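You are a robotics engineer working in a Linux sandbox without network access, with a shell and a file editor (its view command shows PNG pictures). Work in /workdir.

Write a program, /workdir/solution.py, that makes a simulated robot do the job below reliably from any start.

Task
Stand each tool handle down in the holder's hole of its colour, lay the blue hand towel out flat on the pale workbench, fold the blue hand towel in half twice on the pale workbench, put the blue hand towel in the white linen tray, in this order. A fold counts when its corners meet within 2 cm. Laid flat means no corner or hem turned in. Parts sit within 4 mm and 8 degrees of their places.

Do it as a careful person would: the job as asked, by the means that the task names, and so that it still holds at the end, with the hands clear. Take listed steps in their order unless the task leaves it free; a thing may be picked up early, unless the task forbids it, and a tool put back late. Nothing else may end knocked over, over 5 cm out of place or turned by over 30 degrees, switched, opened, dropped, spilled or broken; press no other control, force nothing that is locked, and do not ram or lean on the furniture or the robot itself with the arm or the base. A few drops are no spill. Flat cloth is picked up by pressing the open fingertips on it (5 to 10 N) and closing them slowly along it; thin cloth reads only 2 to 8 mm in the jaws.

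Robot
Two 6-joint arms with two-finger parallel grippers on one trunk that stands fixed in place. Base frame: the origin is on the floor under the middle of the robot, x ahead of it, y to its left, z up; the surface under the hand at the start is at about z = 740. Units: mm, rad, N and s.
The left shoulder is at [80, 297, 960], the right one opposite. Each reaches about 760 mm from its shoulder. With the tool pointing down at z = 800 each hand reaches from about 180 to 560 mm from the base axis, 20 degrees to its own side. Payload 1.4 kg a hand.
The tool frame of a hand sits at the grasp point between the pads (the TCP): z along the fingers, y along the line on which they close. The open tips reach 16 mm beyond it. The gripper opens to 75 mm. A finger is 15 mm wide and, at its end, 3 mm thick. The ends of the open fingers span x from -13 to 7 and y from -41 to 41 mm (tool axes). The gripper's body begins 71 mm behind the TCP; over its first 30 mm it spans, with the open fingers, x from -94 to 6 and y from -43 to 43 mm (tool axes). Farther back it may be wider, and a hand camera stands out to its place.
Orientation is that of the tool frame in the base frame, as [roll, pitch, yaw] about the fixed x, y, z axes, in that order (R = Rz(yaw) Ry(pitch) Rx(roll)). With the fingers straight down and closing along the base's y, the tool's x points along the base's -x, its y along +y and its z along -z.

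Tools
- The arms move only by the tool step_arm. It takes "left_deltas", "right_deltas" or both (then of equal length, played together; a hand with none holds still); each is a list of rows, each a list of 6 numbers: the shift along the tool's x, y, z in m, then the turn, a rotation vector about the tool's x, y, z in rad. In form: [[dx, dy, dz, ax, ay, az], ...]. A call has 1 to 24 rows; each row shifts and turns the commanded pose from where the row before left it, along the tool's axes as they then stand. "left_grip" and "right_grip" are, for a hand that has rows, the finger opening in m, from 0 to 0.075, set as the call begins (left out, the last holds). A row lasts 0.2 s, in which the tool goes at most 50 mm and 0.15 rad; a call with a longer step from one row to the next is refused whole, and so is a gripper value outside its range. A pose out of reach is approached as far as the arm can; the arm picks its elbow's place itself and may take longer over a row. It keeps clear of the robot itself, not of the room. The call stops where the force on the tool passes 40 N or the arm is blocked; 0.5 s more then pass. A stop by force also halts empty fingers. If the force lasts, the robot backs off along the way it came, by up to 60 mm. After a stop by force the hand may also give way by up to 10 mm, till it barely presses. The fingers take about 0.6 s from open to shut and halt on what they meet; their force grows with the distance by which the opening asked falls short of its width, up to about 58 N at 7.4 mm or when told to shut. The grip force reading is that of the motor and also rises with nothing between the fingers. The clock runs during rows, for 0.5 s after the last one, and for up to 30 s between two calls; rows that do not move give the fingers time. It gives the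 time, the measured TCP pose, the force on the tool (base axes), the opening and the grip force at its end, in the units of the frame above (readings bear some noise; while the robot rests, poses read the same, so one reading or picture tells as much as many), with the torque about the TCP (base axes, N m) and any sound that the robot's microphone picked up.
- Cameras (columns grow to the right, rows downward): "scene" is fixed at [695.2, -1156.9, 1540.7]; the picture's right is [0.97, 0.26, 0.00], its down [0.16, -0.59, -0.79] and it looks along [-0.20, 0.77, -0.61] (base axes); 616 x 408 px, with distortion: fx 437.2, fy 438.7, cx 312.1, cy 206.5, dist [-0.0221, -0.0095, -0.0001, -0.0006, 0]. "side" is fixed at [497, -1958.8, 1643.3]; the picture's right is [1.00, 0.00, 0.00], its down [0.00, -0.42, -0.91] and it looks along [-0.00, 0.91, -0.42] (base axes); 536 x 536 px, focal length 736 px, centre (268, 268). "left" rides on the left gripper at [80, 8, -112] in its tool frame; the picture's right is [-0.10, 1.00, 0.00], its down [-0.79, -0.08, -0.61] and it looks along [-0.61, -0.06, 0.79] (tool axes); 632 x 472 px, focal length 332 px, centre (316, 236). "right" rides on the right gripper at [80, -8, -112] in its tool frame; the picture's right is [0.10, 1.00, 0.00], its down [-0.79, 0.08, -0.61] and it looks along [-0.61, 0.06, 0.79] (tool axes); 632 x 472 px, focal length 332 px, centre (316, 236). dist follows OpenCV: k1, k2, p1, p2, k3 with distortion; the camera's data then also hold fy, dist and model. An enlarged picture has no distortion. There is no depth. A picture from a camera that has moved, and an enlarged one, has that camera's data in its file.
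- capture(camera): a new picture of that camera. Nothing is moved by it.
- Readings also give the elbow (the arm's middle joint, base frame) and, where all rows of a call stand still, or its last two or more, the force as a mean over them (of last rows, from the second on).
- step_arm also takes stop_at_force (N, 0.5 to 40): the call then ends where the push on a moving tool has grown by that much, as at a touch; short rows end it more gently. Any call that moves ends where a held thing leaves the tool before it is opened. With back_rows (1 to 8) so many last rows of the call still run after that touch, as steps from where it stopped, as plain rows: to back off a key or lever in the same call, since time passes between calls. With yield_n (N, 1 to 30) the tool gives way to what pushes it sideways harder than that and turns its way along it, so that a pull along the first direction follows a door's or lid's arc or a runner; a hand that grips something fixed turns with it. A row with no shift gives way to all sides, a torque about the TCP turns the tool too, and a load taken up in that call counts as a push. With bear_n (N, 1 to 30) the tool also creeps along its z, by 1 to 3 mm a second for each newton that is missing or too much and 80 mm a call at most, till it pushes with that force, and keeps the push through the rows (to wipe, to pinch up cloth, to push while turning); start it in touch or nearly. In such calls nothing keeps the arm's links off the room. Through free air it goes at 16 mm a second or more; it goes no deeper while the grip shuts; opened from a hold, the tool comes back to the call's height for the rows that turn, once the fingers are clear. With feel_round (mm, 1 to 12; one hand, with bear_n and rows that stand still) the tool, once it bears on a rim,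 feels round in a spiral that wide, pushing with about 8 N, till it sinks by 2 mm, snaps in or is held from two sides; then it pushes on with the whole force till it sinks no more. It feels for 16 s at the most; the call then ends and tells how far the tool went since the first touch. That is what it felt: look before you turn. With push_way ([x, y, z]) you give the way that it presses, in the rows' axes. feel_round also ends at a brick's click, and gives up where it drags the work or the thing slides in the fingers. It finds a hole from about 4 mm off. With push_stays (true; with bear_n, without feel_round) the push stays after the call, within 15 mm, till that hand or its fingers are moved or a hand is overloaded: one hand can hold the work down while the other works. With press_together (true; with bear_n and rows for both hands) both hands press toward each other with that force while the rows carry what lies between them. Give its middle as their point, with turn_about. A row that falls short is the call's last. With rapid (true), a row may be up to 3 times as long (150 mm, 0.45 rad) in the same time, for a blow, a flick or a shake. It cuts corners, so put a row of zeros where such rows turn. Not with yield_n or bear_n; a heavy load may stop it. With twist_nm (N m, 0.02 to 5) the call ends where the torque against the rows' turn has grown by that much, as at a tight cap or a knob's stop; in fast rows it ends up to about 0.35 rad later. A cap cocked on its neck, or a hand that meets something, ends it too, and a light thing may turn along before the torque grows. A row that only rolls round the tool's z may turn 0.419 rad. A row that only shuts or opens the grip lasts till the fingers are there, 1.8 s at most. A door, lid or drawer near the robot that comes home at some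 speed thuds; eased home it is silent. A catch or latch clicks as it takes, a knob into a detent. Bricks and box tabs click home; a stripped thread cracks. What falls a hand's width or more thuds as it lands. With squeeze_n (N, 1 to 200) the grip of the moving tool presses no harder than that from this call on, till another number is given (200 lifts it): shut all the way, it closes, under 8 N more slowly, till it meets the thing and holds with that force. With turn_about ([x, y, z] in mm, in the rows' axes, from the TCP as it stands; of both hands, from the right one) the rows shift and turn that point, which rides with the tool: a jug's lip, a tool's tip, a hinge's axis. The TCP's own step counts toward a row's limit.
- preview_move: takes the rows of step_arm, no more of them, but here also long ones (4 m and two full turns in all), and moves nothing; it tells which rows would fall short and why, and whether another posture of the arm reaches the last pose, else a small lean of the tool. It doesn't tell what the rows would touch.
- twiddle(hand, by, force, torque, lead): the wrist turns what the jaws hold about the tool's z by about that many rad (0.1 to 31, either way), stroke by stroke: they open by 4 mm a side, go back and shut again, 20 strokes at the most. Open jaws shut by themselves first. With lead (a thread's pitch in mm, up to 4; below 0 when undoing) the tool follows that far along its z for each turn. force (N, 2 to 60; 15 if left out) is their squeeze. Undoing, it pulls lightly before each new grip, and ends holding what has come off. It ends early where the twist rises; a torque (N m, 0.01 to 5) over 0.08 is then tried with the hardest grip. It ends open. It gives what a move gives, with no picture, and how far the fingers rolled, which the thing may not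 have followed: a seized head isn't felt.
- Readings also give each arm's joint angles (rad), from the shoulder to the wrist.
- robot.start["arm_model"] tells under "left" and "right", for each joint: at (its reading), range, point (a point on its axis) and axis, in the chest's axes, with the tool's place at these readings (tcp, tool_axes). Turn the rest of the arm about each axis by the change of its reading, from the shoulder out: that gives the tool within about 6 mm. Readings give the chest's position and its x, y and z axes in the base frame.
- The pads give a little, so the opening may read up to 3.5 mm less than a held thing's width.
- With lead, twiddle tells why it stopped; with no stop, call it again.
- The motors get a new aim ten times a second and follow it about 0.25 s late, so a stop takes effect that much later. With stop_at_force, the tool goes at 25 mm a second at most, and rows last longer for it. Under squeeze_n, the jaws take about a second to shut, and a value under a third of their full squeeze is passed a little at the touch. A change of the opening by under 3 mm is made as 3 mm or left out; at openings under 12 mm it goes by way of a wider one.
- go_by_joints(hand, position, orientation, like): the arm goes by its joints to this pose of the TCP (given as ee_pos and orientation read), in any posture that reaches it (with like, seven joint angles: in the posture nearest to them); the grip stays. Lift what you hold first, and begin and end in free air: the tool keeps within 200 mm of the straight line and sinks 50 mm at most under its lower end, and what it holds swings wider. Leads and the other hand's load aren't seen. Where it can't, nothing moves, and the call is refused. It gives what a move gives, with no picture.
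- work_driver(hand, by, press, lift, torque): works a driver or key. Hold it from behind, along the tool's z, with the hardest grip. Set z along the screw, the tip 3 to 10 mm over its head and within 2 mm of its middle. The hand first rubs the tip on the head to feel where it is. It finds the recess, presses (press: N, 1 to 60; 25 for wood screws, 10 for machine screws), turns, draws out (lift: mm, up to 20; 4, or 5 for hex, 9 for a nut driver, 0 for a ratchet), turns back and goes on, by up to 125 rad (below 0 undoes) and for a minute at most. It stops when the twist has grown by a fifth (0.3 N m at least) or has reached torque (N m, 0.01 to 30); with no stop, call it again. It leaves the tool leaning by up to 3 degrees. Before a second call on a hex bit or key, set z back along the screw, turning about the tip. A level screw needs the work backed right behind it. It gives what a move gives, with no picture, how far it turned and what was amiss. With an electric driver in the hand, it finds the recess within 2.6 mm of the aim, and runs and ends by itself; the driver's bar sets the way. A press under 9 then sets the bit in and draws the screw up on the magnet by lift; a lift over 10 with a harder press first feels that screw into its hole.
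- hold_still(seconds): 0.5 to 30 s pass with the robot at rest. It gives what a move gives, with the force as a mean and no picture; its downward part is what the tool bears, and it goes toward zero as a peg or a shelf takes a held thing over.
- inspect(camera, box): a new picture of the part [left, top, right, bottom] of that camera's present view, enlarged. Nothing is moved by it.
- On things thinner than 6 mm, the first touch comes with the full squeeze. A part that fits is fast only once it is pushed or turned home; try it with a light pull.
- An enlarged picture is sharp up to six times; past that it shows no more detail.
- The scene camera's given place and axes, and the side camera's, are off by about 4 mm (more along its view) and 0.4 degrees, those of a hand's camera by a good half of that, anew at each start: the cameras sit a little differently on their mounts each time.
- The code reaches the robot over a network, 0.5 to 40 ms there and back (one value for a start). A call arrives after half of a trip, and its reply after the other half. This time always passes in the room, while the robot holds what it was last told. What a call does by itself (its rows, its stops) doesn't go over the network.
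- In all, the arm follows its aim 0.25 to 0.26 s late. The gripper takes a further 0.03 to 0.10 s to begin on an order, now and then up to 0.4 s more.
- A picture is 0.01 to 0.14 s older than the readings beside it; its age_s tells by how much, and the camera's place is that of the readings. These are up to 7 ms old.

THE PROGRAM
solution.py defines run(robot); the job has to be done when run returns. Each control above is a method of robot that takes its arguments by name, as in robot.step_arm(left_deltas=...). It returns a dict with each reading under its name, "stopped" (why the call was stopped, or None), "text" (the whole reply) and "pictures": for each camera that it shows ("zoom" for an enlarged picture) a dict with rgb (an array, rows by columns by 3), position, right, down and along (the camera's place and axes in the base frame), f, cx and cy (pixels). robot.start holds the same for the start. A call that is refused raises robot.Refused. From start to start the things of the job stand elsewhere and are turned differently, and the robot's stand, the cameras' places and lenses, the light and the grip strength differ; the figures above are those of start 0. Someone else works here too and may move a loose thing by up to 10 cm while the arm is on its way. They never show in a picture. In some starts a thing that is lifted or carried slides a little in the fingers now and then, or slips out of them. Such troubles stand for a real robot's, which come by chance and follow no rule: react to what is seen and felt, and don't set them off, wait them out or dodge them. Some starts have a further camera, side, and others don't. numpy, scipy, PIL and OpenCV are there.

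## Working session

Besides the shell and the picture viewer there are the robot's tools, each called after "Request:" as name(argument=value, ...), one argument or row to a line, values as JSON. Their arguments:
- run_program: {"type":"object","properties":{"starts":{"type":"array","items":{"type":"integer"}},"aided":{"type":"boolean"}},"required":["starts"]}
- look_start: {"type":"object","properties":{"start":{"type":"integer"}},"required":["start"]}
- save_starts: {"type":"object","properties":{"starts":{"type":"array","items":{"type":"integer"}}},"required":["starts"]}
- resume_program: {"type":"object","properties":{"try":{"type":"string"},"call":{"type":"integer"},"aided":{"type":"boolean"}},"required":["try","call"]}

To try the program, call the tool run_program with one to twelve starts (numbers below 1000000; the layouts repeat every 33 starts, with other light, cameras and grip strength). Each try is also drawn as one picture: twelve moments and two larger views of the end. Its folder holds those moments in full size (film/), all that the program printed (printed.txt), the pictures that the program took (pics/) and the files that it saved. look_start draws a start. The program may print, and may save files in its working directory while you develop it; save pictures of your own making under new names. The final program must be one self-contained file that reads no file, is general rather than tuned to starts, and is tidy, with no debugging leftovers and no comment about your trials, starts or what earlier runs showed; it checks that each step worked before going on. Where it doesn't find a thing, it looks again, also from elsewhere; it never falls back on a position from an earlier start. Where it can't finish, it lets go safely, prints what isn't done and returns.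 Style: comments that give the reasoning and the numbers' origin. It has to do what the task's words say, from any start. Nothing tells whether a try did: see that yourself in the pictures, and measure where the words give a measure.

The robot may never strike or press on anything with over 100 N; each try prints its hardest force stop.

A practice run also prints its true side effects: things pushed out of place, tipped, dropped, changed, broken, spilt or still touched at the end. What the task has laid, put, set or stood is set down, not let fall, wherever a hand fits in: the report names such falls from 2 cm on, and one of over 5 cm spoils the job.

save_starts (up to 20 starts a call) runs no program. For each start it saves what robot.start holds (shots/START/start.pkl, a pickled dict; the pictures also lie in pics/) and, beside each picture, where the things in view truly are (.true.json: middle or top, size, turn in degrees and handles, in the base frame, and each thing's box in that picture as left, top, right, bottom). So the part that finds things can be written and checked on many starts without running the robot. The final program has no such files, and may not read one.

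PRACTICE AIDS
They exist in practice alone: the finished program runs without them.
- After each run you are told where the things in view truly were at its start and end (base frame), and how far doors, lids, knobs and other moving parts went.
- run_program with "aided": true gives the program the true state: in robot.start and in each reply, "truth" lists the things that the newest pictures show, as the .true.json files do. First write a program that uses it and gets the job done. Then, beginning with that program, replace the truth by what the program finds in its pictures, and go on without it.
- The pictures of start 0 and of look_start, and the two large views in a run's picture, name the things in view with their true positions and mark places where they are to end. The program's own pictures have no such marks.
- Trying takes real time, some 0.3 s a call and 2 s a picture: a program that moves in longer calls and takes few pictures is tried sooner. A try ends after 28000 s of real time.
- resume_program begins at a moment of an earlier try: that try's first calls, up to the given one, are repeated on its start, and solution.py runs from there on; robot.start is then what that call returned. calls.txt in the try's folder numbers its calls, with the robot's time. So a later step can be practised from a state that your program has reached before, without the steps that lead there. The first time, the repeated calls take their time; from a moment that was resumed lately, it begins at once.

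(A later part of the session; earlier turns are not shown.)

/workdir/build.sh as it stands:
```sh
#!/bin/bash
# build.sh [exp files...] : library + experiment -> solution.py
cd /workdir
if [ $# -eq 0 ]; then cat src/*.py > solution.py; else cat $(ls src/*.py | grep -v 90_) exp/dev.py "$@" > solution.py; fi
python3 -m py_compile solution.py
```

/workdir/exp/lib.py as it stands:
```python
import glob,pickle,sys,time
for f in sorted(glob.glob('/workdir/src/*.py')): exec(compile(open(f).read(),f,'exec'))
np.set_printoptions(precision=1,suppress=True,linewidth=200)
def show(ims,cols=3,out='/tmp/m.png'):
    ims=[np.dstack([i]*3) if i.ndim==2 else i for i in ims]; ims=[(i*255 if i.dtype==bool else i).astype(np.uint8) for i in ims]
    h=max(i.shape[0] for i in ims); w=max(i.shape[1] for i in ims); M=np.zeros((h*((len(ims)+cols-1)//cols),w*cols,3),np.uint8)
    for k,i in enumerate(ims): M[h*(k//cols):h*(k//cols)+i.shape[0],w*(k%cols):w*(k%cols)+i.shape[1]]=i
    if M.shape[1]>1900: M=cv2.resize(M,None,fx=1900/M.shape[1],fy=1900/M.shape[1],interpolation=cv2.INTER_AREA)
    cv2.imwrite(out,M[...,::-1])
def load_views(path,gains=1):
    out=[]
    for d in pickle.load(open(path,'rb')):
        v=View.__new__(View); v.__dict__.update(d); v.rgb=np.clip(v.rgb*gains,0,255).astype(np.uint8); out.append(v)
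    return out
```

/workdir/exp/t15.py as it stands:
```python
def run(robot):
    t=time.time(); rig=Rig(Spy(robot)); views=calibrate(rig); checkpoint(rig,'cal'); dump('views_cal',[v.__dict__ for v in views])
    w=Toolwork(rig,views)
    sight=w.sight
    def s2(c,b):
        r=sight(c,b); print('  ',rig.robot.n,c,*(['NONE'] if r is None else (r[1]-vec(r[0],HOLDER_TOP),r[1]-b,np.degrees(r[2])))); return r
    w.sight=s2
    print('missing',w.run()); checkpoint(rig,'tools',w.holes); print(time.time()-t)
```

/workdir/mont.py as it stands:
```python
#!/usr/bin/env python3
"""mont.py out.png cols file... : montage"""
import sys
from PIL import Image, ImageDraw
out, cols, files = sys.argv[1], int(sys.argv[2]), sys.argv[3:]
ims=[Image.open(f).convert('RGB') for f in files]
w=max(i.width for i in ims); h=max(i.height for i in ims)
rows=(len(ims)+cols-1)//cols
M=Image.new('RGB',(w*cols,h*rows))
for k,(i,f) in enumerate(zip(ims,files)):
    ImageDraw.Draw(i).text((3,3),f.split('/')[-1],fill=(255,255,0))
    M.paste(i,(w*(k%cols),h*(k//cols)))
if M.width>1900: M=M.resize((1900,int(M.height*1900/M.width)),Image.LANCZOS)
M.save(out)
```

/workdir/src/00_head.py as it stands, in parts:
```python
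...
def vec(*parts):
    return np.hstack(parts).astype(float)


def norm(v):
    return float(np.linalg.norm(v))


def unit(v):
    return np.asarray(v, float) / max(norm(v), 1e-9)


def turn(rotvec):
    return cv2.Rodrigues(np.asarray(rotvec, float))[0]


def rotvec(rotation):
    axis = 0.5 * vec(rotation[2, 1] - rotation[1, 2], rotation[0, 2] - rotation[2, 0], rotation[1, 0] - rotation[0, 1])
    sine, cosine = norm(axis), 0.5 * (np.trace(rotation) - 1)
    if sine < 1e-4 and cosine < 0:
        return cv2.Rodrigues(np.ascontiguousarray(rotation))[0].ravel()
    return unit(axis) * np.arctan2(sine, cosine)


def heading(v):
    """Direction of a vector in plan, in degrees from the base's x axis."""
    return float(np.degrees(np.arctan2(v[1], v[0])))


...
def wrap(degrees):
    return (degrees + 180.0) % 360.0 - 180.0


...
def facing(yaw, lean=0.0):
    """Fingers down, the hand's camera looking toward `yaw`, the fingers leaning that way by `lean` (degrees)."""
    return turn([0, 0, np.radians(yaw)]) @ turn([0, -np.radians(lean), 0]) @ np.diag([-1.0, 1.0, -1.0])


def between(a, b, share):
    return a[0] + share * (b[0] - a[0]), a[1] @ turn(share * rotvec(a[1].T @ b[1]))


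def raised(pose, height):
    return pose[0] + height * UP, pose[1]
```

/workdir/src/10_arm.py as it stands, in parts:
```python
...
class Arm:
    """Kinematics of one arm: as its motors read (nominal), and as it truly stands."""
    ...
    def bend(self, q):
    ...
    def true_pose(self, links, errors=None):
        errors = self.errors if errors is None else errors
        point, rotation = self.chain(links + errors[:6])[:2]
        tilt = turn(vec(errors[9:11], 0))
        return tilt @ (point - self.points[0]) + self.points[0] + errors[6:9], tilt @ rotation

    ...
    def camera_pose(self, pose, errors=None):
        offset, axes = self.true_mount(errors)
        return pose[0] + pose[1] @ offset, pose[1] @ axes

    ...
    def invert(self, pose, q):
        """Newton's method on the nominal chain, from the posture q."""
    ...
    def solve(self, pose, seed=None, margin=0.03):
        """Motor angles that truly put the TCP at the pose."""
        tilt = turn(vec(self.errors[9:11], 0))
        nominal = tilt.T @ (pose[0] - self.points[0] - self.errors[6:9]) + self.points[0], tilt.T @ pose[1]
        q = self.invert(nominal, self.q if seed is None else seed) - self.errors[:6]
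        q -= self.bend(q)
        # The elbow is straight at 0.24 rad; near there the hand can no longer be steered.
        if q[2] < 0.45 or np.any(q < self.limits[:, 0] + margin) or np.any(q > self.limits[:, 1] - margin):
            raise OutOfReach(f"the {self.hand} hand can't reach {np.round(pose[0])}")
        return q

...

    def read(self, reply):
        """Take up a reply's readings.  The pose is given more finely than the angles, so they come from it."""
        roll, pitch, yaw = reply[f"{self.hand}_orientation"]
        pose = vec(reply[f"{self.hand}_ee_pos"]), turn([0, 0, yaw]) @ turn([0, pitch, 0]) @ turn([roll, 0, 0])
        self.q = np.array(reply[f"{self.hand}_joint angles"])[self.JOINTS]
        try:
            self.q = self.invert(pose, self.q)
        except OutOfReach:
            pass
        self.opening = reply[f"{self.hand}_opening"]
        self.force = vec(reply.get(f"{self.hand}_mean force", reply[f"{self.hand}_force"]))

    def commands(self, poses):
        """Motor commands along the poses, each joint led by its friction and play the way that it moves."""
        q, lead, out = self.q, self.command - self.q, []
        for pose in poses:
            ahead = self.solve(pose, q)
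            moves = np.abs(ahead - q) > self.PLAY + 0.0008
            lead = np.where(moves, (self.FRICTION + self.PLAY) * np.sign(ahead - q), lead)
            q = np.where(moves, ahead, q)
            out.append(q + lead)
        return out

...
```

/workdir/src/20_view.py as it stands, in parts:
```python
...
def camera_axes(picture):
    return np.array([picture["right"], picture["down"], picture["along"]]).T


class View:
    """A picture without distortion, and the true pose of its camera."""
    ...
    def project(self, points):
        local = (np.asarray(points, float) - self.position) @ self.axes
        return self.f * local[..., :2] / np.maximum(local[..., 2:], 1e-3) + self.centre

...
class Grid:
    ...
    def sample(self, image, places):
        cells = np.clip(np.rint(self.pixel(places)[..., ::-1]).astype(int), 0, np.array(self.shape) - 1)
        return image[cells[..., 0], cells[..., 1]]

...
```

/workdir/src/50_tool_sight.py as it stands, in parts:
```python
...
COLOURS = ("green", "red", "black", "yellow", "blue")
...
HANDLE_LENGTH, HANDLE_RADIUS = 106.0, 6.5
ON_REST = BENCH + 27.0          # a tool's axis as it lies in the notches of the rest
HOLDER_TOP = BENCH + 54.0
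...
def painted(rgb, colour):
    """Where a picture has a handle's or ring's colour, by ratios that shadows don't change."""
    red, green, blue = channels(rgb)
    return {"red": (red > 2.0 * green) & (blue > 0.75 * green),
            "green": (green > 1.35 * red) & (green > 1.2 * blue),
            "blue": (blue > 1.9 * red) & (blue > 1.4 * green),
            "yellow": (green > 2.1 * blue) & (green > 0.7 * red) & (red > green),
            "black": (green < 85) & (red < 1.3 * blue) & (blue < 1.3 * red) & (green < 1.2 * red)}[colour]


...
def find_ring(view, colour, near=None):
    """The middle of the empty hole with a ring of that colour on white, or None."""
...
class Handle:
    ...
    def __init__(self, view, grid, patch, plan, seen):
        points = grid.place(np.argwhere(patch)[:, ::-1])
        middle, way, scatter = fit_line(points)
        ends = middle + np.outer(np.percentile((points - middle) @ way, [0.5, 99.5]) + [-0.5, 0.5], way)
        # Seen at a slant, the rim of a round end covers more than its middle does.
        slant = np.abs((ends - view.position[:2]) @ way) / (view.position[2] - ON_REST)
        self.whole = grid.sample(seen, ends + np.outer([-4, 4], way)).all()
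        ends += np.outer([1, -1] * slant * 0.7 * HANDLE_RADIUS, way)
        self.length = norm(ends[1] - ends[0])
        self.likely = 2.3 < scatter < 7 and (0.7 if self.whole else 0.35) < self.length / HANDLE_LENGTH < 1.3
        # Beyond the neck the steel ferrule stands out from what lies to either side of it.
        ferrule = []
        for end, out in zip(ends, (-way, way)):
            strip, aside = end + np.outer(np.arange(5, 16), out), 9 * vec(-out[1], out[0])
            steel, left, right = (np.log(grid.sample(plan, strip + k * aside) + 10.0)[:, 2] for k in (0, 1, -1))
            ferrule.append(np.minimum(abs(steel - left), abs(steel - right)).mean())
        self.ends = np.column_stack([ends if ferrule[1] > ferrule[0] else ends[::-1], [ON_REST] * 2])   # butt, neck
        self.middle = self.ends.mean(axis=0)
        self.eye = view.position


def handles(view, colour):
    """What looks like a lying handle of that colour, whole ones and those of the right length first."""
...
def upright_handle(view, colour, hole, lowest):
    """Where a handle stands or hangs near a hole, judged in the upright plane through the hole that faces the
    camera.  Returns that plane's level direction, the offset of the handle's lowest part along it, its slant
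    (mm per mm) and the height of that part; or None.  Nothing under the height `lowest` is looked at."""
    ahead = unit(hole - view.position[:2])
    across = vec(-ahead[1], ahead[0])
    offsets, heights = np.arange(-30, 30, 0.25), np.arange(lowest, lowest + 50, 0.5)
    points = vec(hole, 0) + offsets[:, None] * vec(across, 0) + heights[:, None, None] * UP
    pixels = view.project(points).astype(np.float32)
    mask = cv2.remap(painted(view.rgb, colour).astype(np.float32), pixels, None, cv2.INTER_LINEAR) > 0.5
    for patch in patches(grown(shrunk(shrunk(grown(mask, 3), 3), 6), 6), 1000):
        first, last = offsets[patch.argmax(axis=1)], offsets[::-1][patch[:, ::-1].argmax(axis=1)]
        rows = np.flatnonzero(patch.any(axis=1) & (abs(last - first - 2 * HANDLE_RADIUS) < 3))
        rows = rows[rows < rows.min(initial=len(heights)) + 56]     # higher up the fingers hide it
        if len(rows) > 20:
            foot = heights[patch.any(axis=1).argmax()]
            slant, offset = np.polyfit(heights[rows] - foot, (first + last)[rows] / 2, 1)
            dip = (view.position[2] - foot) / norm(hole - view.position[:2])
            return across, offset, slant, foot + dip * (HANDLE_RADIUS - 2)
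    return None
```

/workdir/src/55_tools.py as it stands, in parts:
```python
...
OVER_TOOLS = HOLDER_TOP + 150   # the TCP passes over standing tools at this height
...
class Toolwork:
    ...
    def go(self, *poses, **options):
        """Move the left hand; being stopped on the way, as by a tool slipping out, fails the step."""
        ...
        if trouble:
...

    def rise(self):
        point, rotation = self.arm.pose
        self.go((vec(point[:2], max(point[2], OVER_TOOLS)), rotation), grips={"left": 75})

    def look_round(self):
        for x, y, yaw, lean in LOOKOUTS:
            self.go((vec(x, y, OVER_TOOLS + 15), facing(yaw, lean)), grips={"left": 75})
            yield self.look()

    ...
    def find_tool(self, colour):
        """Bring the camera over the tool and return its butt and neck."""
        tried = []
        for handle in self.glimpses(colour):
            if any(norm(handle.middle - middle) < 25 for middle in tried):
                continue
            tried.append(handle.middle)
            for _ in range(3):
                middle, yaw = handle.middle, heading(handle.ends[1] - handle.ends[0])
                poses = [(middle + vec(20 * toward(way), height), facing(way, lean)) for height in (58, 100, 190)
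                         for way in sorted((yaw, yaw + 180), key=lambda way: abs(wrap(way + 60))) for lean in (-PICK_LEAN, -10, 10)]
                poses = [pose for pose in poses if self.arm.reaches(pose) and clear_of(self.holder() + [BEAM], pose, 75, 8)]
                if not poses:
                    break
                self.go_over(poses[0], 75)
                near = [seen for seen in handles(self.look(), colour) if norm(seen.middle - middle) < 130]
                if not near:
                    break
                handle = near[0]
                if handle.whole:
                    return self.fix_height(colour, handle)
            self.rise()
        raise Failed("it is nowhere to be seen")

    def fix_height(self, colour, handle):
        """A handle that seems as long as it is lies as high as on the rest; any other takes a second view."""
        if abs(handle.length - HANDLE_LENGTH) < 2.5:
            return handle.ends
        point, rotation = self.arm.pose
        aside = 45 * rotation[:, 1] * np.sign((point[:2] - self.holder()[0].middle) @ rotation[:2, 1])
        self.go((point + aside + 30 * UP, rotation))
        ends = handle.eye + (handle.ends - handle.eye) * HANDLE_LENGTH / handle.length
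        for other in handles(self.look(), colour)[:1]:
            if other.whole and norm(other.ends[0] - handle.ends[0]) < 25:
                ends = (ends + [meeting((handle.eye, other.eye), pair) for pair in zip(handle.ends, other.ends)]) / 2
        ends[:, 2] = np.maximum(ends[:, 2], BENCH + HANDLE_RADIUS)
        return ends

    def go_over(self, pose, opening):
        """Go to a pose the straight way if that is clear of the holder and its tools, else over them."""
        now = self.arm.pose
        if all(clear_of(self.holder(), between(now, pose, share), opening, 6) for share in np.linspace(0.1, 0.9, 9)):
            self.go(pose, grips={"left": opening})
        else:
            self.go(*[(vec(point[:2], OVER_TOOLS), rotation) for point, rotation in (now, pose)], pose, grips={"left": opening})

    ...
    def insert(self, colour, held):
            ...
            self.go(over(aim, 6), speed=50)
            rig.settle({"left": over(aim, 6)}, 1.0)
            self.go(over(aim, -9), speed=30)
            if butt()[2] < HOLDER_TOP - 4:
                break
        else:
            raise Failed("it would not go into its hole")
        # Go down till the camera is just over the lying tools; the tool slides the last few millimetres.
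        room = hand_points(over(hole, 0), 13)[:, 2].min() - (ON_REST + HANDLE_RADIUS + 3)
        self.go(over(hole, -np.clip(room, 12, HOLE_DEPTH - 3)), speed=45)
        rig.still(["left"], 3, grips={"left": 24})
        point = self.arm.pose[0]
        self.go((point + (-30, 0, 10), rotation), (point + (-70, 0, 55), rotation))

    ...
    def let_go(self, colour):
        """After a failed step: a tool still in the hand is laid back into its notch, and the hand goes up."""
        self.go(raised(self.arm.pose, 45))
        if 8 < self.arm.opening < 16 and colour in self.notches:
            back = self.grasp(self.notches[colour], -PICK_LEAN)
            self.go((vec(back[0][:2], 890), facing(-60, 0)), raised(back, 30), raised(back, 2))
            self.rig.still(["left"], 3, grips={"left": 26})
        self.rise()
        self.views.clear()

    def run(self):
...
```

```bash
cd /workdir; head -12 runs/024_start14/printed.txt | cut -c1-200; cat > /tmp/c.py <<'E'
exec(open('exp/lib.py').read())
import json
def rig_of(path):
    n,arms,gr,more=pickle.load(open('/workdir/runs/'+path+'.pkl','rb')); out={}
    for h,d in arms.items(): a=Arm.__new__(Arm); a.__dict__.update(d); out[h]=a
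    return out,gr,more[1]
arms,gr,gains=rig_of('024_start4/cp_cal'); a=arms['left']; print(np.degrees(a.errors[:6]))
for z in (777,817,850,900):
    p=(vec(244,312,z),facing(-90,-28))
    try: print(z,np.round(a.invert(p,vec(0.4,0.4,1.6,1.0,1.57,0.2)),2).tolist())
    except Failed as e: print(e)
ims=[]
for s in (4,5,6,7,9,12,15,14):
    arms,gr,gains=rig_of(f'024_start{s}/cp_cal')
    fs=sorted(glob.glob(f'runs/024_start{s}/pics/*zoom.png'))
    f=fs[4]; rgb=np.clip(cv2.imread(f)[...,::-1]*gains['right'],0,255).astype(np.uint8); o=rgb.copy(); o[painted(rgb,'black')]=(255,0,255)
    ims+=[rgb[::2,::2],o[::2,::2]]
show(ims,6)
E
python3 /tmp/c.py
```

```text
calibrated: pictures agree within 0.77 mm
CHECKPOINT cal call 24 clock 21.6
   35 green [-3.1 -0.9 14. ] [-1.   0.1 -1.8] [0.6 0.3]
   55 red [-3.6 -0.  11.5] [ 0.7  0.1 -2. ] [ 0.3 -0.1]
   73 black [-3.8  1.3 11.6] [-0.  -0.3 -2.4] [0.1 0.9]
   80 black [ 0.5 -0.7 16.5] [0.  0.1 1.6] [0.1 0.9]
   100 yellow [-1.3  1.1 12. ] [ 0.8  0.3 -1.9] [-0.1 -0.8]
   124 blue [-16.5  10.7  28.5] [-20.1  10.8   3.7] [ 18.8 -10.1]
   127 blue [-13.9  18.8  25. ] [-17.    9.1   5.2] [16.8 -9. ]
the blue tool: the left hand can't reach [495. 220. 869.]
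the blue tool: the left hand can't reach [307. 306. 944.]
the blue tool: the left hand can't reach [307. 304. 976.]
[ 0.1  0.4 -0.1  1.  -0.   1.5]
777 [0.51, 0.41, 2.53, 0.47, 1.99, -1.0]
817 [0.51, 0.24, 2.5, 0.67, 1.99, -1.0]
850 [0.51, 0.12, 2.46, 0.83, 1.99, -1.0]
900 [0.51, -0.02, 2.36, 1.07, 1.99, -1.0]
```

View /tmp/m.png

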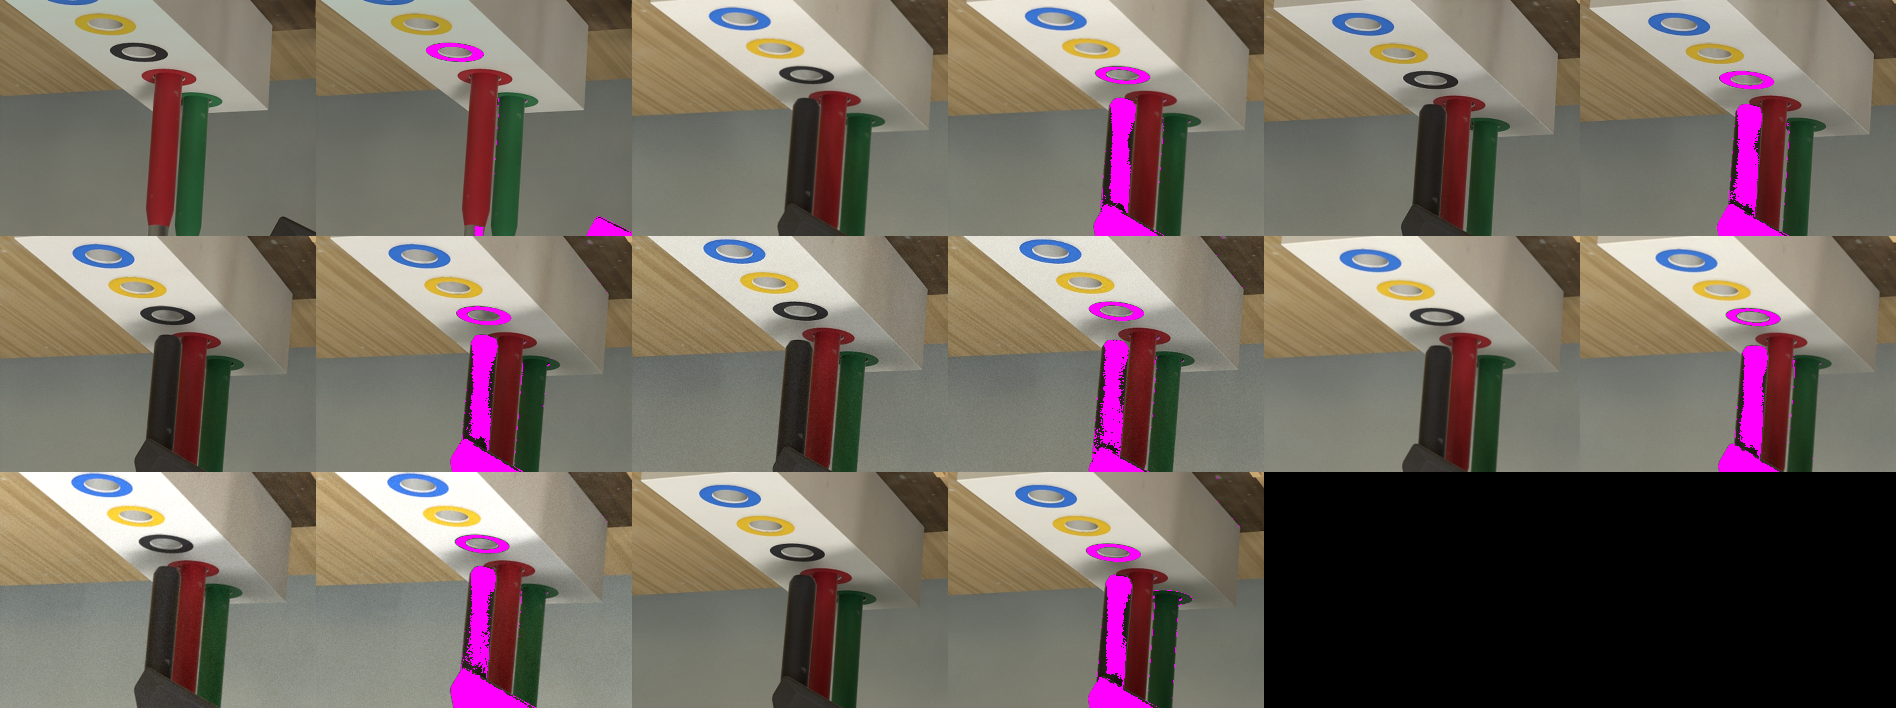

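```bash
cd /workdir; ls runs/024_start14/pics | grep png | tail -14 | tr '\n' ' '; ls runs/024_start4/pics | grep png | sed -n 20,32p| tr '\n' ' '; sed -n 110,136p runs/024_start14/calls.txt | tr '\n' ';'; python3 mont.py /tmp/m.png 3 $(ls runs/024_start14/pics/*.png | tail -9 | head -7) $(ls runs/024_start4/pics/*left.png | sed -n 12,13p)
```

```text
094_left.png 095_zoom.png 106_zoom.png 109_left.png 117_left.png 118_zoom.png 129_zoom.png 132_left.png 145_left.png 146_zoom.png 148_left.png 149_zoom.png 156_zoom.png 160_zoom.png 027_right.png 031_left.png 039_left.png 040_zoom.png 051_zoom.png 054_left.png 057_zoom.png 059_left.png 061_left.png 069_left.png 070_zoom.png 081_zoom.png 084_left.png 110 138.4 s inspect;111 143.2 s step_arm;112 143.2 s capture;113 146.8 s step_arm;114 150.4 s step_arm;115 151.5 s step_arm;116 152.2 s step_arm;117 153.0 s step_arm;118 153.7 s step_arm;119 155.3 s step_arm;120 160.0 s step_arm;121 164.6 s step_arm;122 165.5 s step_arm;123 165.5 s capture;124 165.6 s inspect;125 167.0 s step_arm;126 167.0 s capture;127 167.1 s inspect;128 168.1 s step_arm;129 173.0 s step_arm;130 177.8 s step_arm;131 179.1 s step_arm;132 180.6 s step_arm;133 180.7 s inspect;134 181.6 s step_arm;135 182.4 s step_arm;136 182.4 s inspect;
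```

View /tmp/m.png

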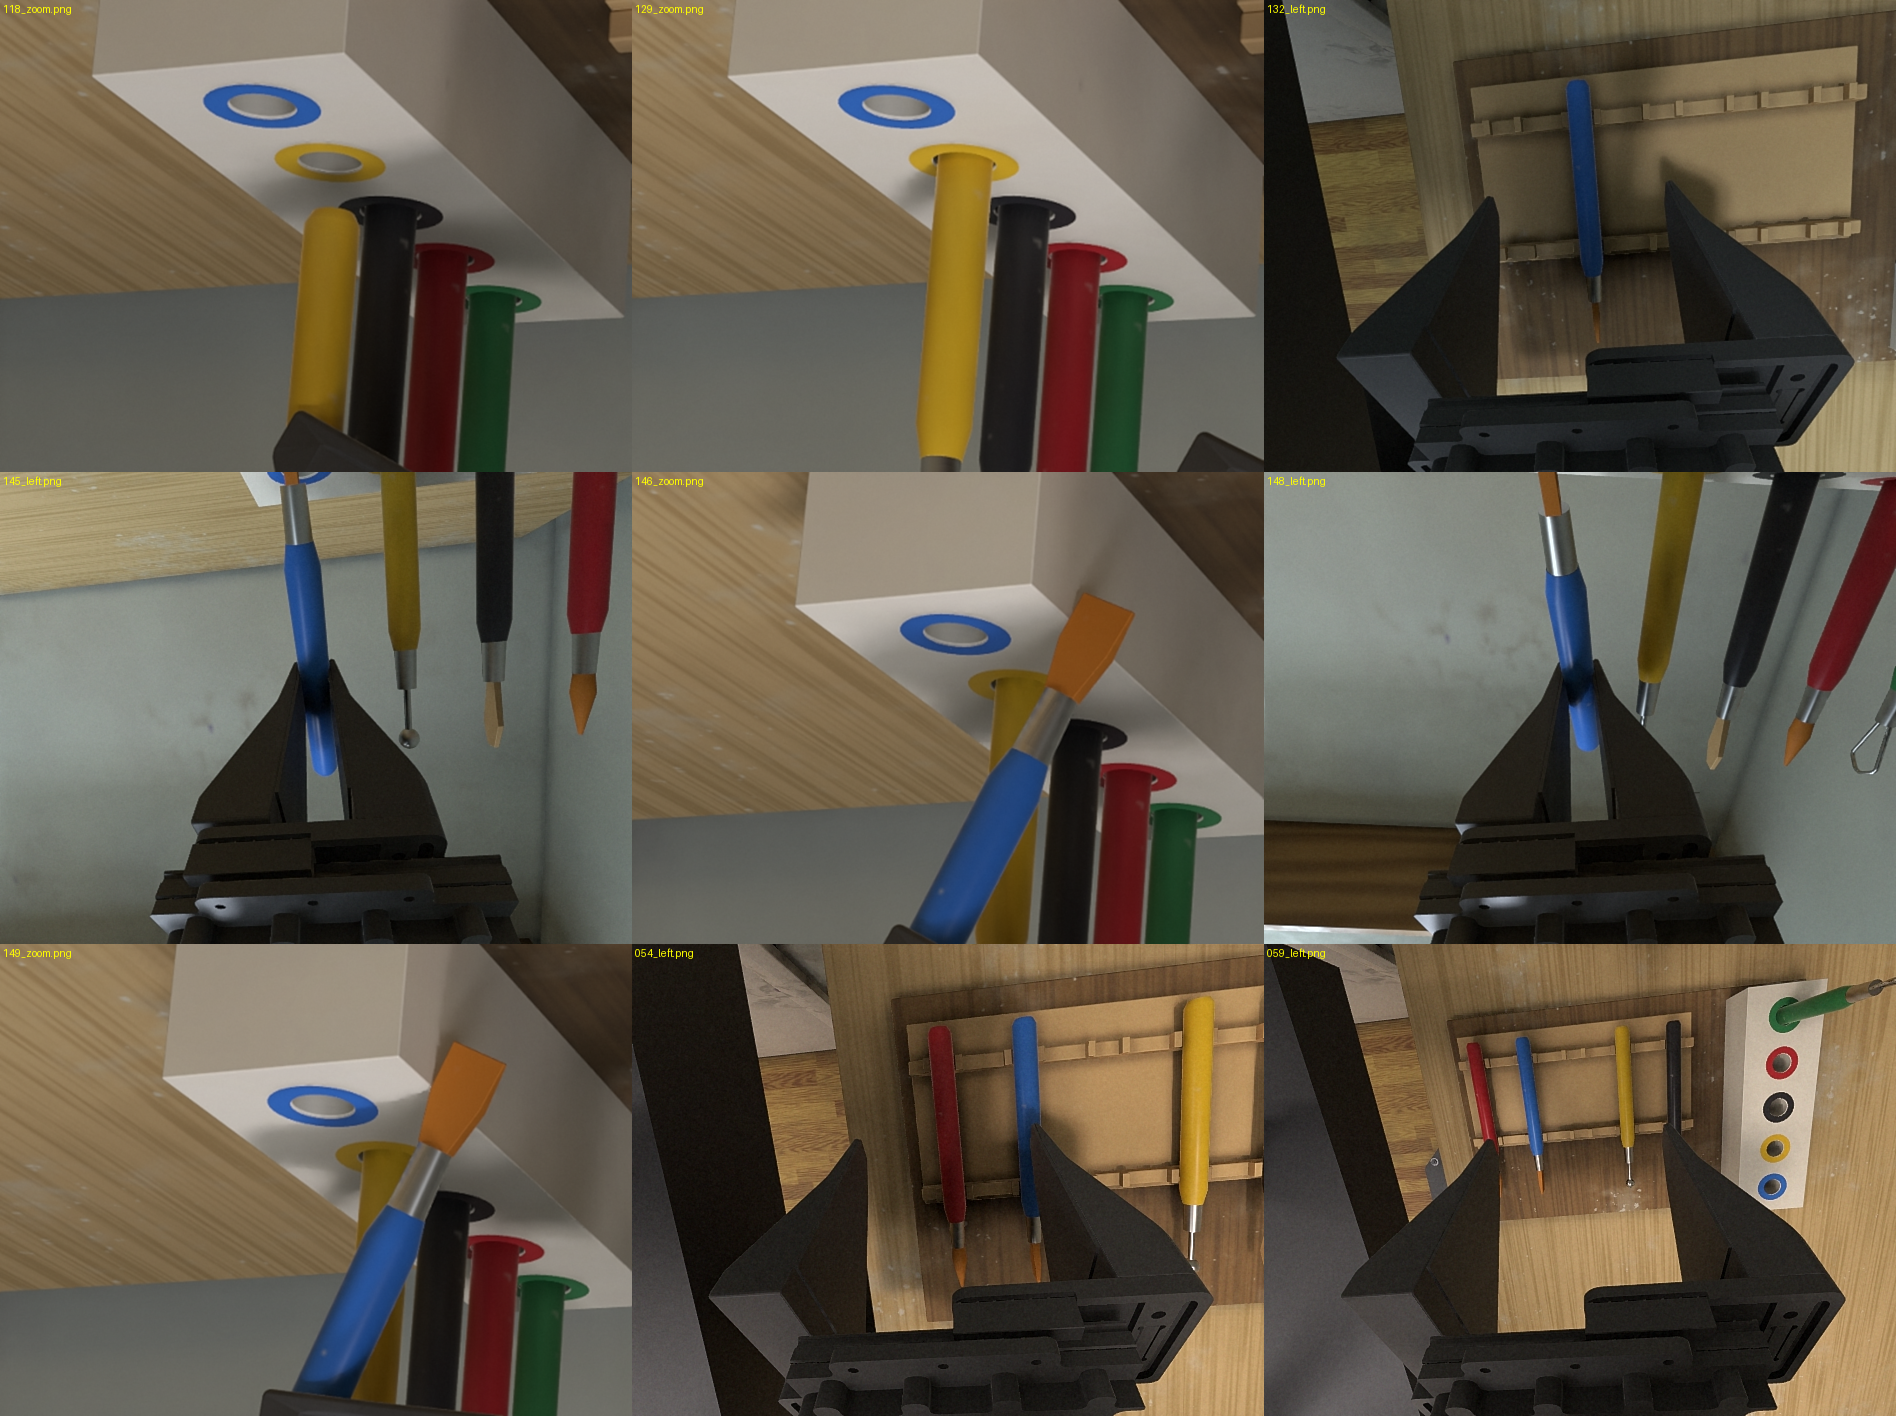

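```bash
cd /workdir; cat >> exp/lib.py <<'E'
import json
def rig_of(path):
    n,arms,gr,more=pickle.load(open('/workdir/runs/'+path+'.pkl','rb')); out={}
    for h,d in arms.items(): a=Arm.__new__(Arm); a.__dict__.update(d); out[h]=a
    return out,gr,more[1]
def pic_view(f,arms,gr,gains,hand=None):
    """a saved picture as a calibrated View (links from the nominal camera pose)"""
    d=json.load(open(f[:-4]+'.json')); d['rgb']=cv2.imread(f)[...,::-1]; zoom='zoom' in f
    hand=hand or ('left' if 'left' in f else 'right'); a=arms[hand]
    R=camera_axes(d)@a.mount[1].T; R=turn(rotvec(R)); p=vec(d['position'])-R@a.mount[0]
    q=a.invert((p,R),vec(0.4,0.4,1.6,1.0,1.57,0.2))
    return View(d,a.camera_pose(a.true_pose(q+a.bend(q))),None if zoom else gr[hand],gains[hand])
E
cat > /tmp/c.py <<'E'
exec(open('exp/lib.py').read())
rows=[]
for d in sorted(glob.glob('runs/02[34]_start*')):
    A=rig_of(d[5:]+'/cp_cal')
    for f in sorted(glob.glob(d+'/pics/*_left.png')):
        try: v=pic_view(f,*A)
        except Failed: continue
        if v.axes[2,2]>-0.6: continue
        for c in COLOURS:
            for H in handles(v,c)[:1]:
                if not H.whole or abs(H.length-106)>6: continue
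                e=H.ends[np.argsort(-H.ends[:,1])]; cues=[]
                for end,out in ((e[0],unit(e[0]-e[1])),(e[1],unit(e[1]-e[0]))):
                    side=vec(-out[1],out[0],0); us=np.arange(-30,30,1.0); ws=np.arange(-12,12.1,0.5)
                    px=v.project(end+us[:,None,None]*out+ws[:,None]*side).astype(np.float32)
                    m=cv2.remap(painted(v.rgb,c).astype(np.float32),px,None,cv2.INTER_LINEAR).sum(1)*0.5
                    im=np.log(cv2.remap(v.rgb,px,None,cv2.INTER_LINEAR)+10.0)
                    ch=im[...,2]-im[...,0]
                    mid=abs(ws)<=2.5; fl=abs(ws)>=8
                    chroma=(ch[33:45][:,mid].mean()-ch[33:45][:,fl].mean())
                    cues.append((m[22:28].mean()/max(m[2:12].mean(),1),chroma,im[34:44,:,1].mean(0)[abs(ws)<=7].std()))
                rows.append((np.r_[np.array(cues[1])-cues[0],H.ends[0,1]>H.ends[1,1],v.position[2]],c,f))
R=np.array([r[0] for r in rows]); np.set_printoptions(precision=3)
print(len(R),'old ok',R[:,3].mean())
for c in COLOURS:
    k=np.array([r[1]==c for r in rows]); print(c,k.sum()); print(np.percentile(R[k,:3],[0,2,50,98,100],axis=0).T)
s=-R[:,0]/0.15+R[:,1]/0.3; print(np.percentile(s,[0,1,5,50]))
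for i in np.argsort(s)[:5]: print(rows[i])
E
time python3 /tmp/c.py
```

```text
431 old ok 0.9767981438515081
green 86
[[-0.34  -0.066  0.011  0.081  0.137]
 [ 0.172  0.182  0.413  0.494  0.541]
 [ 0.118  0.131  0.344  0.429  0.462]]
red 57
[[-0.241 -0.141  0.018  0.129  0.139]
 [ 0.111  0.125  0.385  0.552  0.698]
 [-0.537 -0.427  0.289  0.56   0.597]]
black 50
[[-0.346 -0.276 -0.041  0.13   0.208]
 [ 0.008  0.008  0.391  0.439  0.454]
 [-0.554  0.135  0.359  0.434  0.441]]
yellow 108
[[-0.282 -0.268  0.018  0.202  0.296]
 [-0.083 -0.062  0.408  0.522  0.569]
 [ 0.083  0.117  0.393  0.469  0.48 ]]
blue 130
[[-0.191 -0.123  0.004  0.189  0.297]
 [-0.108 -0.021  0.364  0.562  0.619]
 [-0.585 -0.253  0.334  0.441  0.505]]
[-2.049 -1.222 -0.312  1.227]
(array([  0.296,  -0.022,   0.083,   1.   , 962.844]), 'yellow', 'runs/024_start7/pics/031_left.png')
(array([  0.297,   0.105,   0.103,   1.   , 958.659]), 'blue', 'runs/023_start0/pics/059_left.png')
(array([  0.208,  -0.063,   0.147,   1.   , 962.55 ]), 'yellow', 'runs/024_start5/pics/031_left.png')
(array([  0.169,  -0.038,   0.186,   0.   , 964.325]), 'blue', 'runs/024_start5/pics/057_left.png')
(array([  0.266,   0.164,   0.31 ,   1.   , 986.007]), 'yellow', 'runs/024_start15/pics/110_left.png')
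real	1m1.237s
user	0m52.668s
sys	0m6.114s
```

```bash
cd /workdir; python3 - <<'P'
p='/workdir/src/50_tool_sight.py'; s=open(p).read()
i=s.index("        # Beyond the neck the steel"); j=s.index("        self.middle = self.ends")
s=s[:i]+'''        # Beyond the neck comes the steel ferrule, which is greyer than the wood to either side of it.
        ferrule = []
        for end, out in zip(ends, (-way, way)):
            strip = end + np.arange(4, 15)[:, None, None] * out + np.outer([-2, -1, 0, 1, 2, -11, -9, 9, 11], [-out[1], out[0]])
            colour = np.log(grid.sample(plan, strip) + 10.0).mean(axis=0)
            tint = colour[:, 2] - colour[:, 0]
            ferrule.append(min(abs(tint[:5].mean() - tint[5:7].mean()), abs(tint[:5].mean() - tint[7:].mean())))
        self.sure = abs(ferrule[1] - ferrule[0])
        self.ends = np.column_stack([ends if ferrule[1] > ferrule[0] else ends[::-1], [ON_REST] * 2])   # butt, neck
        self.way = unit(self.ends[1] - self.ends[0])
'''+s[j:]
s=s.replace('''green < 1.2 * red)}[colour]''','''green < 1.2 * red),
            # Seen from the side, the black handle mirrors the bench and its neighbours.
            "dark": (green < 80) & (red < 1.7 * green) & (green < 1.3 * red) & (blue < 1.4 * red)}[colour]''')
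s=s.replace('''    mask = cv2.remap(painted(view.rgb, colour).astype(np.float32), pixels''','''    mask = painted(view.rgb, "dark" if colour == "black" else colour)
    mask = cv2.remap(mask.astype(np.float32), pixels''')
open(p,'w').write(s)
P
cat > /tmp/c.py <<'E'
exec(open('exp/lib.py').read())
rows=[]
for d in sorted(glob.glob('runs/02[34]_start*')):
    A=rig_of(d[5:]+'/cp_cal')
    for f in sorted(glob.glob(d+'/pics/*_left.png')):
        try: v=pic_view(f,*A)
        except Failed: continue
        if v.axes[2,2]>-0.6: continue
        for c in COLOURS:
            for H in handles(v,c)[:1]:
                if not H.whole or abs(H.length-106)>6: continue
                rows.append((round(H.sure*np.sign(-H.way[1]),2),c,f,round(v.position[2]),round(H.length,1)))
    holes=pickle.load(open(d+'/cp_tools.pkl','rb'))[3][0] if glob.glob(d+'/cp_tools.pkl') else None
    if holes:
        out=[]
        for f in sorted(glob.glob(d+'/pics/*_zoom.png')):
            v=pic_view(f,*A); r=find_ring(v,'black',holes['black'])
            u=upright_handle(v,'black',holes['black'] if r is None else r,HOLDER_TOP+8)
            out.append('-' if u is None else '%.1f/%.0f/%.0f'%(u[1],np.degrees(u[2]),u[3]-HOLDER_TOP))
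        print(d[-7:],*out)
rows.sort(); print(len(rows)); print(*rows[:8],sep='\n'); print(np.percentile([r[0] for r in rows],[5,50]))
for c in COLOURS: print(c,np.percentile([r[4] for r in rows if r[1]==c and r[3]<975],[0,5,50,95,100]))
E
time python3 /tmp/c.py
```

```text
_start0 - - - - 1.8/-0/10 1.2/0/10 1.2/-0/10 0.3/0/10 0.6/-0/10 -0.0/-0/10 -0.0/-0/10 0.1/0/10 0.1/0/10 0.4/1/10 0.4/1/10
_start1 - - - - 3.9/-0/11 0.2/-1/9 0.8/-1/9 -0.4/-0/9 -0.5/-1/9 -0.4/-1/9 -0.3/-1/9 -0.3/-1/9 -0.3/-1/9 -0.2/-2/9 -0.2/-1/9
_start2 - - - - 1.9/-0/10 0.7/-1/9 1.4/-2/9 -0.3/-1/9 -0.7/-1/9 -0.2/-1/9 -0.1/-1/9 -0.1/-1/9 -0.1/-1/9 -0.1/-1/9 -0.3/-1/9
_start3 - - - - 5.8/-1/10 0.5/0/10 - -0.4/-0/10 -0.8/0/10 -0.7/0/10 -0.3/-0/10 -0.3/-0/10 -0.5/-0/10 -1.0/1/10 -0.0/-0/10
start10 - - - - 1.4/-1/13 1.1/0/9 0.9/1/9 0.0/0/9 -0.0/0/10 0.4/1/9 -0.1/-0/9 0.1/1/9 0.6/1/9 0.3/-0/9 0.6/0/9
start11 - - - - -0.2/0/14 0.3/-1/10 0.2/-1/10 -0.3/-1/10 -0.6/-2/10 -0.7/-1/10 -0.4/1/10 -1.1/-1/10 -1.1/-1/10 -0.6/-1/10 -0.7/-1/10
start12 - - - - 2.6/-0/14 -2.7/1/17 0.6/0/9 0.3/1/9 -0.2/0/9 0.2/1/9 0.3/1/9 -0.2/-0/9 0.1/1/9 -0.1/1/9 -0.0/1/9 -0.2/1/9
start13 - - - - 2.0/-1/10 0.4/-1/10 0.4/-2/10 -0.3/-1/10 - -0.4/-2/10 -0.4/-1/10 -0.5/-1/10 -0.5/-1/10 -0.2/-1/10 -0.3/-1/10
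start15 - - - - 2.1/-1/12 0.7/-1/10 0.7/1/10 1.4/-2/10 -1.3/-0/10 0.5/0/10 -0.8/0/10 -0.7/0/10 -0.7/1/10 -0.8/-1/10 -0.9/-0/10 -0.7/-1/10
_start4 - - - - - 4.4/-0/10 0.2/-1/10 0.5/-2/10 -0.5/-1/10 -0.5/-1/10 -0.0/-1/10 -0.5/-1/10 -0.9/1/10 -0.6/-1/10 -0.7/-1/10 -0.7/-2/10 -0.5/-1/10
_start5 - - - - 1.3/-1/12 0.4/0/9 1.7/1/10 -0.4/1/10 0.3/0/10 -0.5/0/10 -0.7/1/10 -1.3/1/10 -1.3/1/10 -0.5/-0/10 -1.0/0/10
_start6 - - - - 2.5/-0/12 0.8/0/9 0.8/0/9 0.1/1/9 0.2/-0/9 0.1/0/9 0.4/0/9 -0.2/0/9 0.4/0/9 0.4/-0/9 0.3/0/9
_start7 - - - - 1.5/-0/10 -0.1/-1/10 0.0/0/10 -0.4/0/10 -0.1/0/10 -0.8/-1/10 -0.9/1/10 -0.5/1/10 -0.9/0/10 -0.9/-0/10 -0.3/1/10
_start8 - - - - 3.6/-0/11 0.5/-1/9 0.3/-1/9 -0.4/-0/9 -0.1/-1/9 -0.4/-1/9 -0.2/-1/9 -0.2/-1/9 -0.2/-1/9 -0.2/-1/9 -0.2/-1/9
_start9 - - - - 1.1/-0/14 0.4/1/10 0.7/0/10 -0.7/0/10 -0.5/0/10 -0.3/0/10 -1.3/2/10 -0.6/0/10 -0.8/1/10 -1.3/1/10 -1.1/0/10
431
(np.float64(-0.09), 'blue', 'runs/024_start11/pics/012_left.png', 1013, 102.0)
(np.float64(-0.03), 'black', 'runs/024_start14/pics/026_left.png', 1026, 101.8)
(np.float64(-0.03), 'yellow', 'runs/024_start15/pics/086_left.png', 957, 103.6)
(np.float64(-0.01), 'blue', 'runs/024_start13/pics/056_left.png', 961, 107.0)
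(np.float64(-0.01), 'yellow', 'runs/024_start12/pics/082_left.png', 959, 106.4)
(np.float64(-0.01), 'yellow', 'runs/024_start15/pics/031_left.png', 954, 106.0)
(np.float64(-0.0), 'yellow', 'runs/024_start13/pics/016_left.png', 1079, 103.6)
(np.float64(-0.0), 'yellow', 'runs/024_start13/pics/031_left.png', 959, 107.6)
[0.1 0.4]
green [104.9 104.9 106.2 107.6 107.6]
red [104.9 105.  106.6 107.7 108.3]
black [104.7 104.9 106.3 107.  107.1]
yellow [102.1 103.6 106.2 107.6 107.7]
blue [104.2 104.3 106.2 107.6 108.2]
real	1m10.096s
user	0m58.590s
sys	0m6.533s
```

```bash
cd /workdir; python3 - <<'P'
p='/workdir/src/10_arm.py'; s=open(p).read()
s=s.replace('''        q -= self.bend(q)
''','''        q[5] = np.radians(wrap(np.degrees(q[5])))
        q -= self.bend(q)
''')
s=s.replace('''    def read(self, reply):''','''    def eased(self, pose):
        """The pose, turned toward the arm's easiest attitude by as little as it takes to reach it."""
        easy = pose[0], facing(heading(pose[0] - self.points[0]), 35)
        return next(filter(self.reaches, (between(pose, easy, share) for share in np.linspace(0, 1, 11))), pose)

    def read(self, reply):''')
s=s.replace('''        q, lead, out = self.q, self.command - self.q, []
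        for pose in poses:
            ahead = self.solve(pose, q)
''','''        known = {-1: self.q}
        for k, pose in enumerate(poses):
            try:
                known[k] = self.solve(pose, known[max(known)])
            except OutOfReach:      # a stretch that is out of reach is bridged in the joints
                if k == len(poses) - 1:
                    raise
        angles = np.array([np.interp(range(len(poses)), list(known), joint) for joint in zip(*known.values())]).T
        q, lead, out = self.q, self.command - self.q, []
        for ahead in angles:
''')
open(p,'w').write(s)
p='/workdir/src/55_tools.py'; s=open(p).read()
s=s.replace('''        self.go((vec(point[:2], max(point[2], OVER_TOOLS)), rotation), grips={"left": 75})''',
'''        self.go(self.arm.eased((vec(point[:2], max(point[2], OVER_TOOLS)), rotation)))''')
s=s.replace('''self.go((vec(x, y, OVER_TOOLS + 15), facing(yaw, lean)), grips''','''self.go(self.arm.eased((vec(x, y, OVER_TOOLS + 15), facing(yaw, lean))), grips''')
s=s.replace('''            self.go(*[(vec(point[:2], OVER_TOOLS), rotation) for point, rotation in (now, pose)], pose, grips={"left": opening})''',
'''            above = [self.arm.eased((vec(point[:2], OVER_TOOLS), rotation)) for point, rotation in (now, pose)]
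            self.go(*above, pose, grips={"left": opening})''')
s=s.replace('''                if handle.whole:
                    return self.fix_height(colour, handle)
''','''                if handle.whole:
                    return self.fix_height(colour, handle)[::self.right_way(colour, handle)]
''')
s=s.replace('''    def fix_height(self''','''    def right_way(self, colour, handle):
        """1 if the views of this handle agree on which end is its butt, -1 if they say it is the other.
        In the gripper's shadow the ferrule is hard to make out, so earlier views have their say."""
        vote = handle.sure
        for view in self.views[-2:-22:-1]:
            if abs(vote) > 0.3:
                break
            vote += sum(other.sure * (other.way @ handle.way) for other in handles(view, colour)
                        if other.whole and norm(other.middle - handle.middle) < 15)
        return 1 if vote >= 0 else -1

    def fix_height(self''')
s=s.replace("heading(handle.ends[1] - handle.ends[0])","heading(handle.way)")
s=s.replace("(ON_REST + HANDLE_RADIUS + 3)","(ON_REST + HANDLE_RADIUS + 6)")
s=s.replace('''        self.go((point + (-30, 0, 10), rotation), (point + (-70, 0, 55), rotation))''','''        self.go(*[(point + shift, rotation) for shift in ((0, 0, 14), (-30, 0, 28), (-70, 0, 55))])''')
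s=s.replace('''        self.go(raised(self.arm.pose, 45))
        if 8 <''','''        self.go(self.arm.eased(raised(self.arm.pose, 45)))
        if 8 <''')
s=s.replace("        self.views.clear()\n","        self.views.clear()\n")
open(p,'w').write(s)
p='/workdir/exp/t15.py'; s=open(p).read()
s=s.replace("print('  ',rig.robot.n,c,","print('  ',rig.robot.n,c,rig.robot.truth.get('tool rest',{}).get('centre'),")
open(p,'w').write(s)
P
./build.sh exp/t15.py; cat exp/t9.py; cat exp/t8.py | head -30
```

```text
def run(robot):
    rig=restore(robot,'006_start1/cp_cal'); t=time.time()
    a=near_corner(rig,'left',vec(180,-31),-10); b=near_corner(rig,'right',vec(339,-223),50)
    print(heading(a.ahead),heading(a.behind),heading(b.ahead),heading(b.behind))
    ya=heading(a.inward)+45; yb=heading(b.inward)-45
    pa=a.point+14*toward(ya)+16*toward(ya-90); pb=b.point+14*toward(yb)+16*toward(yb+90)
    pa[0]=max(pa[0],194); print(pa,ya,pb,yb)
    pinch1(rig,{'left':(pa,facing(ya)),'right':(pb,facing(yb))},look=True); tow(rig)
    rig.move(ways(two(330,950,15,220,yaw=15),two(500,1245,80,225,yaw=15)),speed=170)
    w=stretch(rig,500,1245,80,240,yaw=15)
    rig.still(HANDS,10); scene(rig,(500,-50,1000),400,'side'); rig.look('left'); rig.look('right'); dist(tow(rig)); print(time.time()-t)
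    checkpoint(rig,'hang',w)
    P=[two(500,1245,80,w,yaw=15),two(640,1240,82,w,yaw=15),two(640,1240,82,w,yaw=15),two(630,1150,75,w,yaw=15),two(270,790,5,w,yaw=0),two(240,770,0,w,yaw=0)]
    print(rig.follow(seq(P,[3,1,2,13,2])), rig.robot.last['clock'])
    scene(rig,(450,-50,750),300); rig.look('left'); rig.look('right');  dist(tow(rig))
    checkpoint(rig,'down',w)
    rig.still(HANDS,4,grips={h:40 for h in HANDS}); rig.look('left'); rig.look('right')
    rig.move(two(240,850,0,w,yaw=0))
    survey0(rig,'a'); checkpoint(rig,'laid'); print(time.time()-t)
def prev(rig,targets):
    kw={}
    for h,way in targets.items():
        a=rig.arms[h]; q=a.command; rows=[]
        for p in way:
            q2=a.solve(p,q); rows.append(a.row(q,q2).tolist()); q=q2
        kw[h+'_deltas']=rows
    return rig.call('preview_move',**kw)
def run(robot):
    rig=restore(robot,'006_start1/cp_cal'); t=time.time()
    r=prev(rig,{'left':[(vec(300,0,850),facing(0)),(vec(250,-50,760),facing(0))]}); print(r.keys(),r['text'])
    def tr(h,x,y,yaw,lean,z=758):
        try: r=prev(rig,{h:[(vec(300,y,880),facing(yaw/2)),(vec(300,y,800),facing(yaw,lean)),(vec(x,y,z),facing(yaw,lean))]})
        except OutOfReach: return 'oor'
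        return r['text'][:230]
    for yaw,lean in ((0,0),(0,-15),(0,-30),(-45,0),(-90,0),(-135,0),(-175,0),(-175,20)):
        print(yaw,lean,tr('left',160,-50,yaw,lean))
    for y in (50,130,200):
        for yaw,lean in ((0,0),(-45,0),(-90,0)):
            print(y,yaw,lean,tr('left',160,y,yaw,lean))
    print(time.time()-t)
    for x,yaw,lean in ((300,0,0),(300,45,0),(300,90,0),(300,90,20),(450,0,10),(450,90,0),(450,90,20),(450,60,20)):
        try:
            a=two(x,760,lean,400,0,yaw); b=two(x,760,lean,60,0,yaw); c=two(x-30,860,lean/2,400,0,yaw/2)
            print(x,yaw,lean,prev(rig,ways(c,a,b))['text'][:400])
        except OutOfReach: print(x,yaw,lean,'oor')
```

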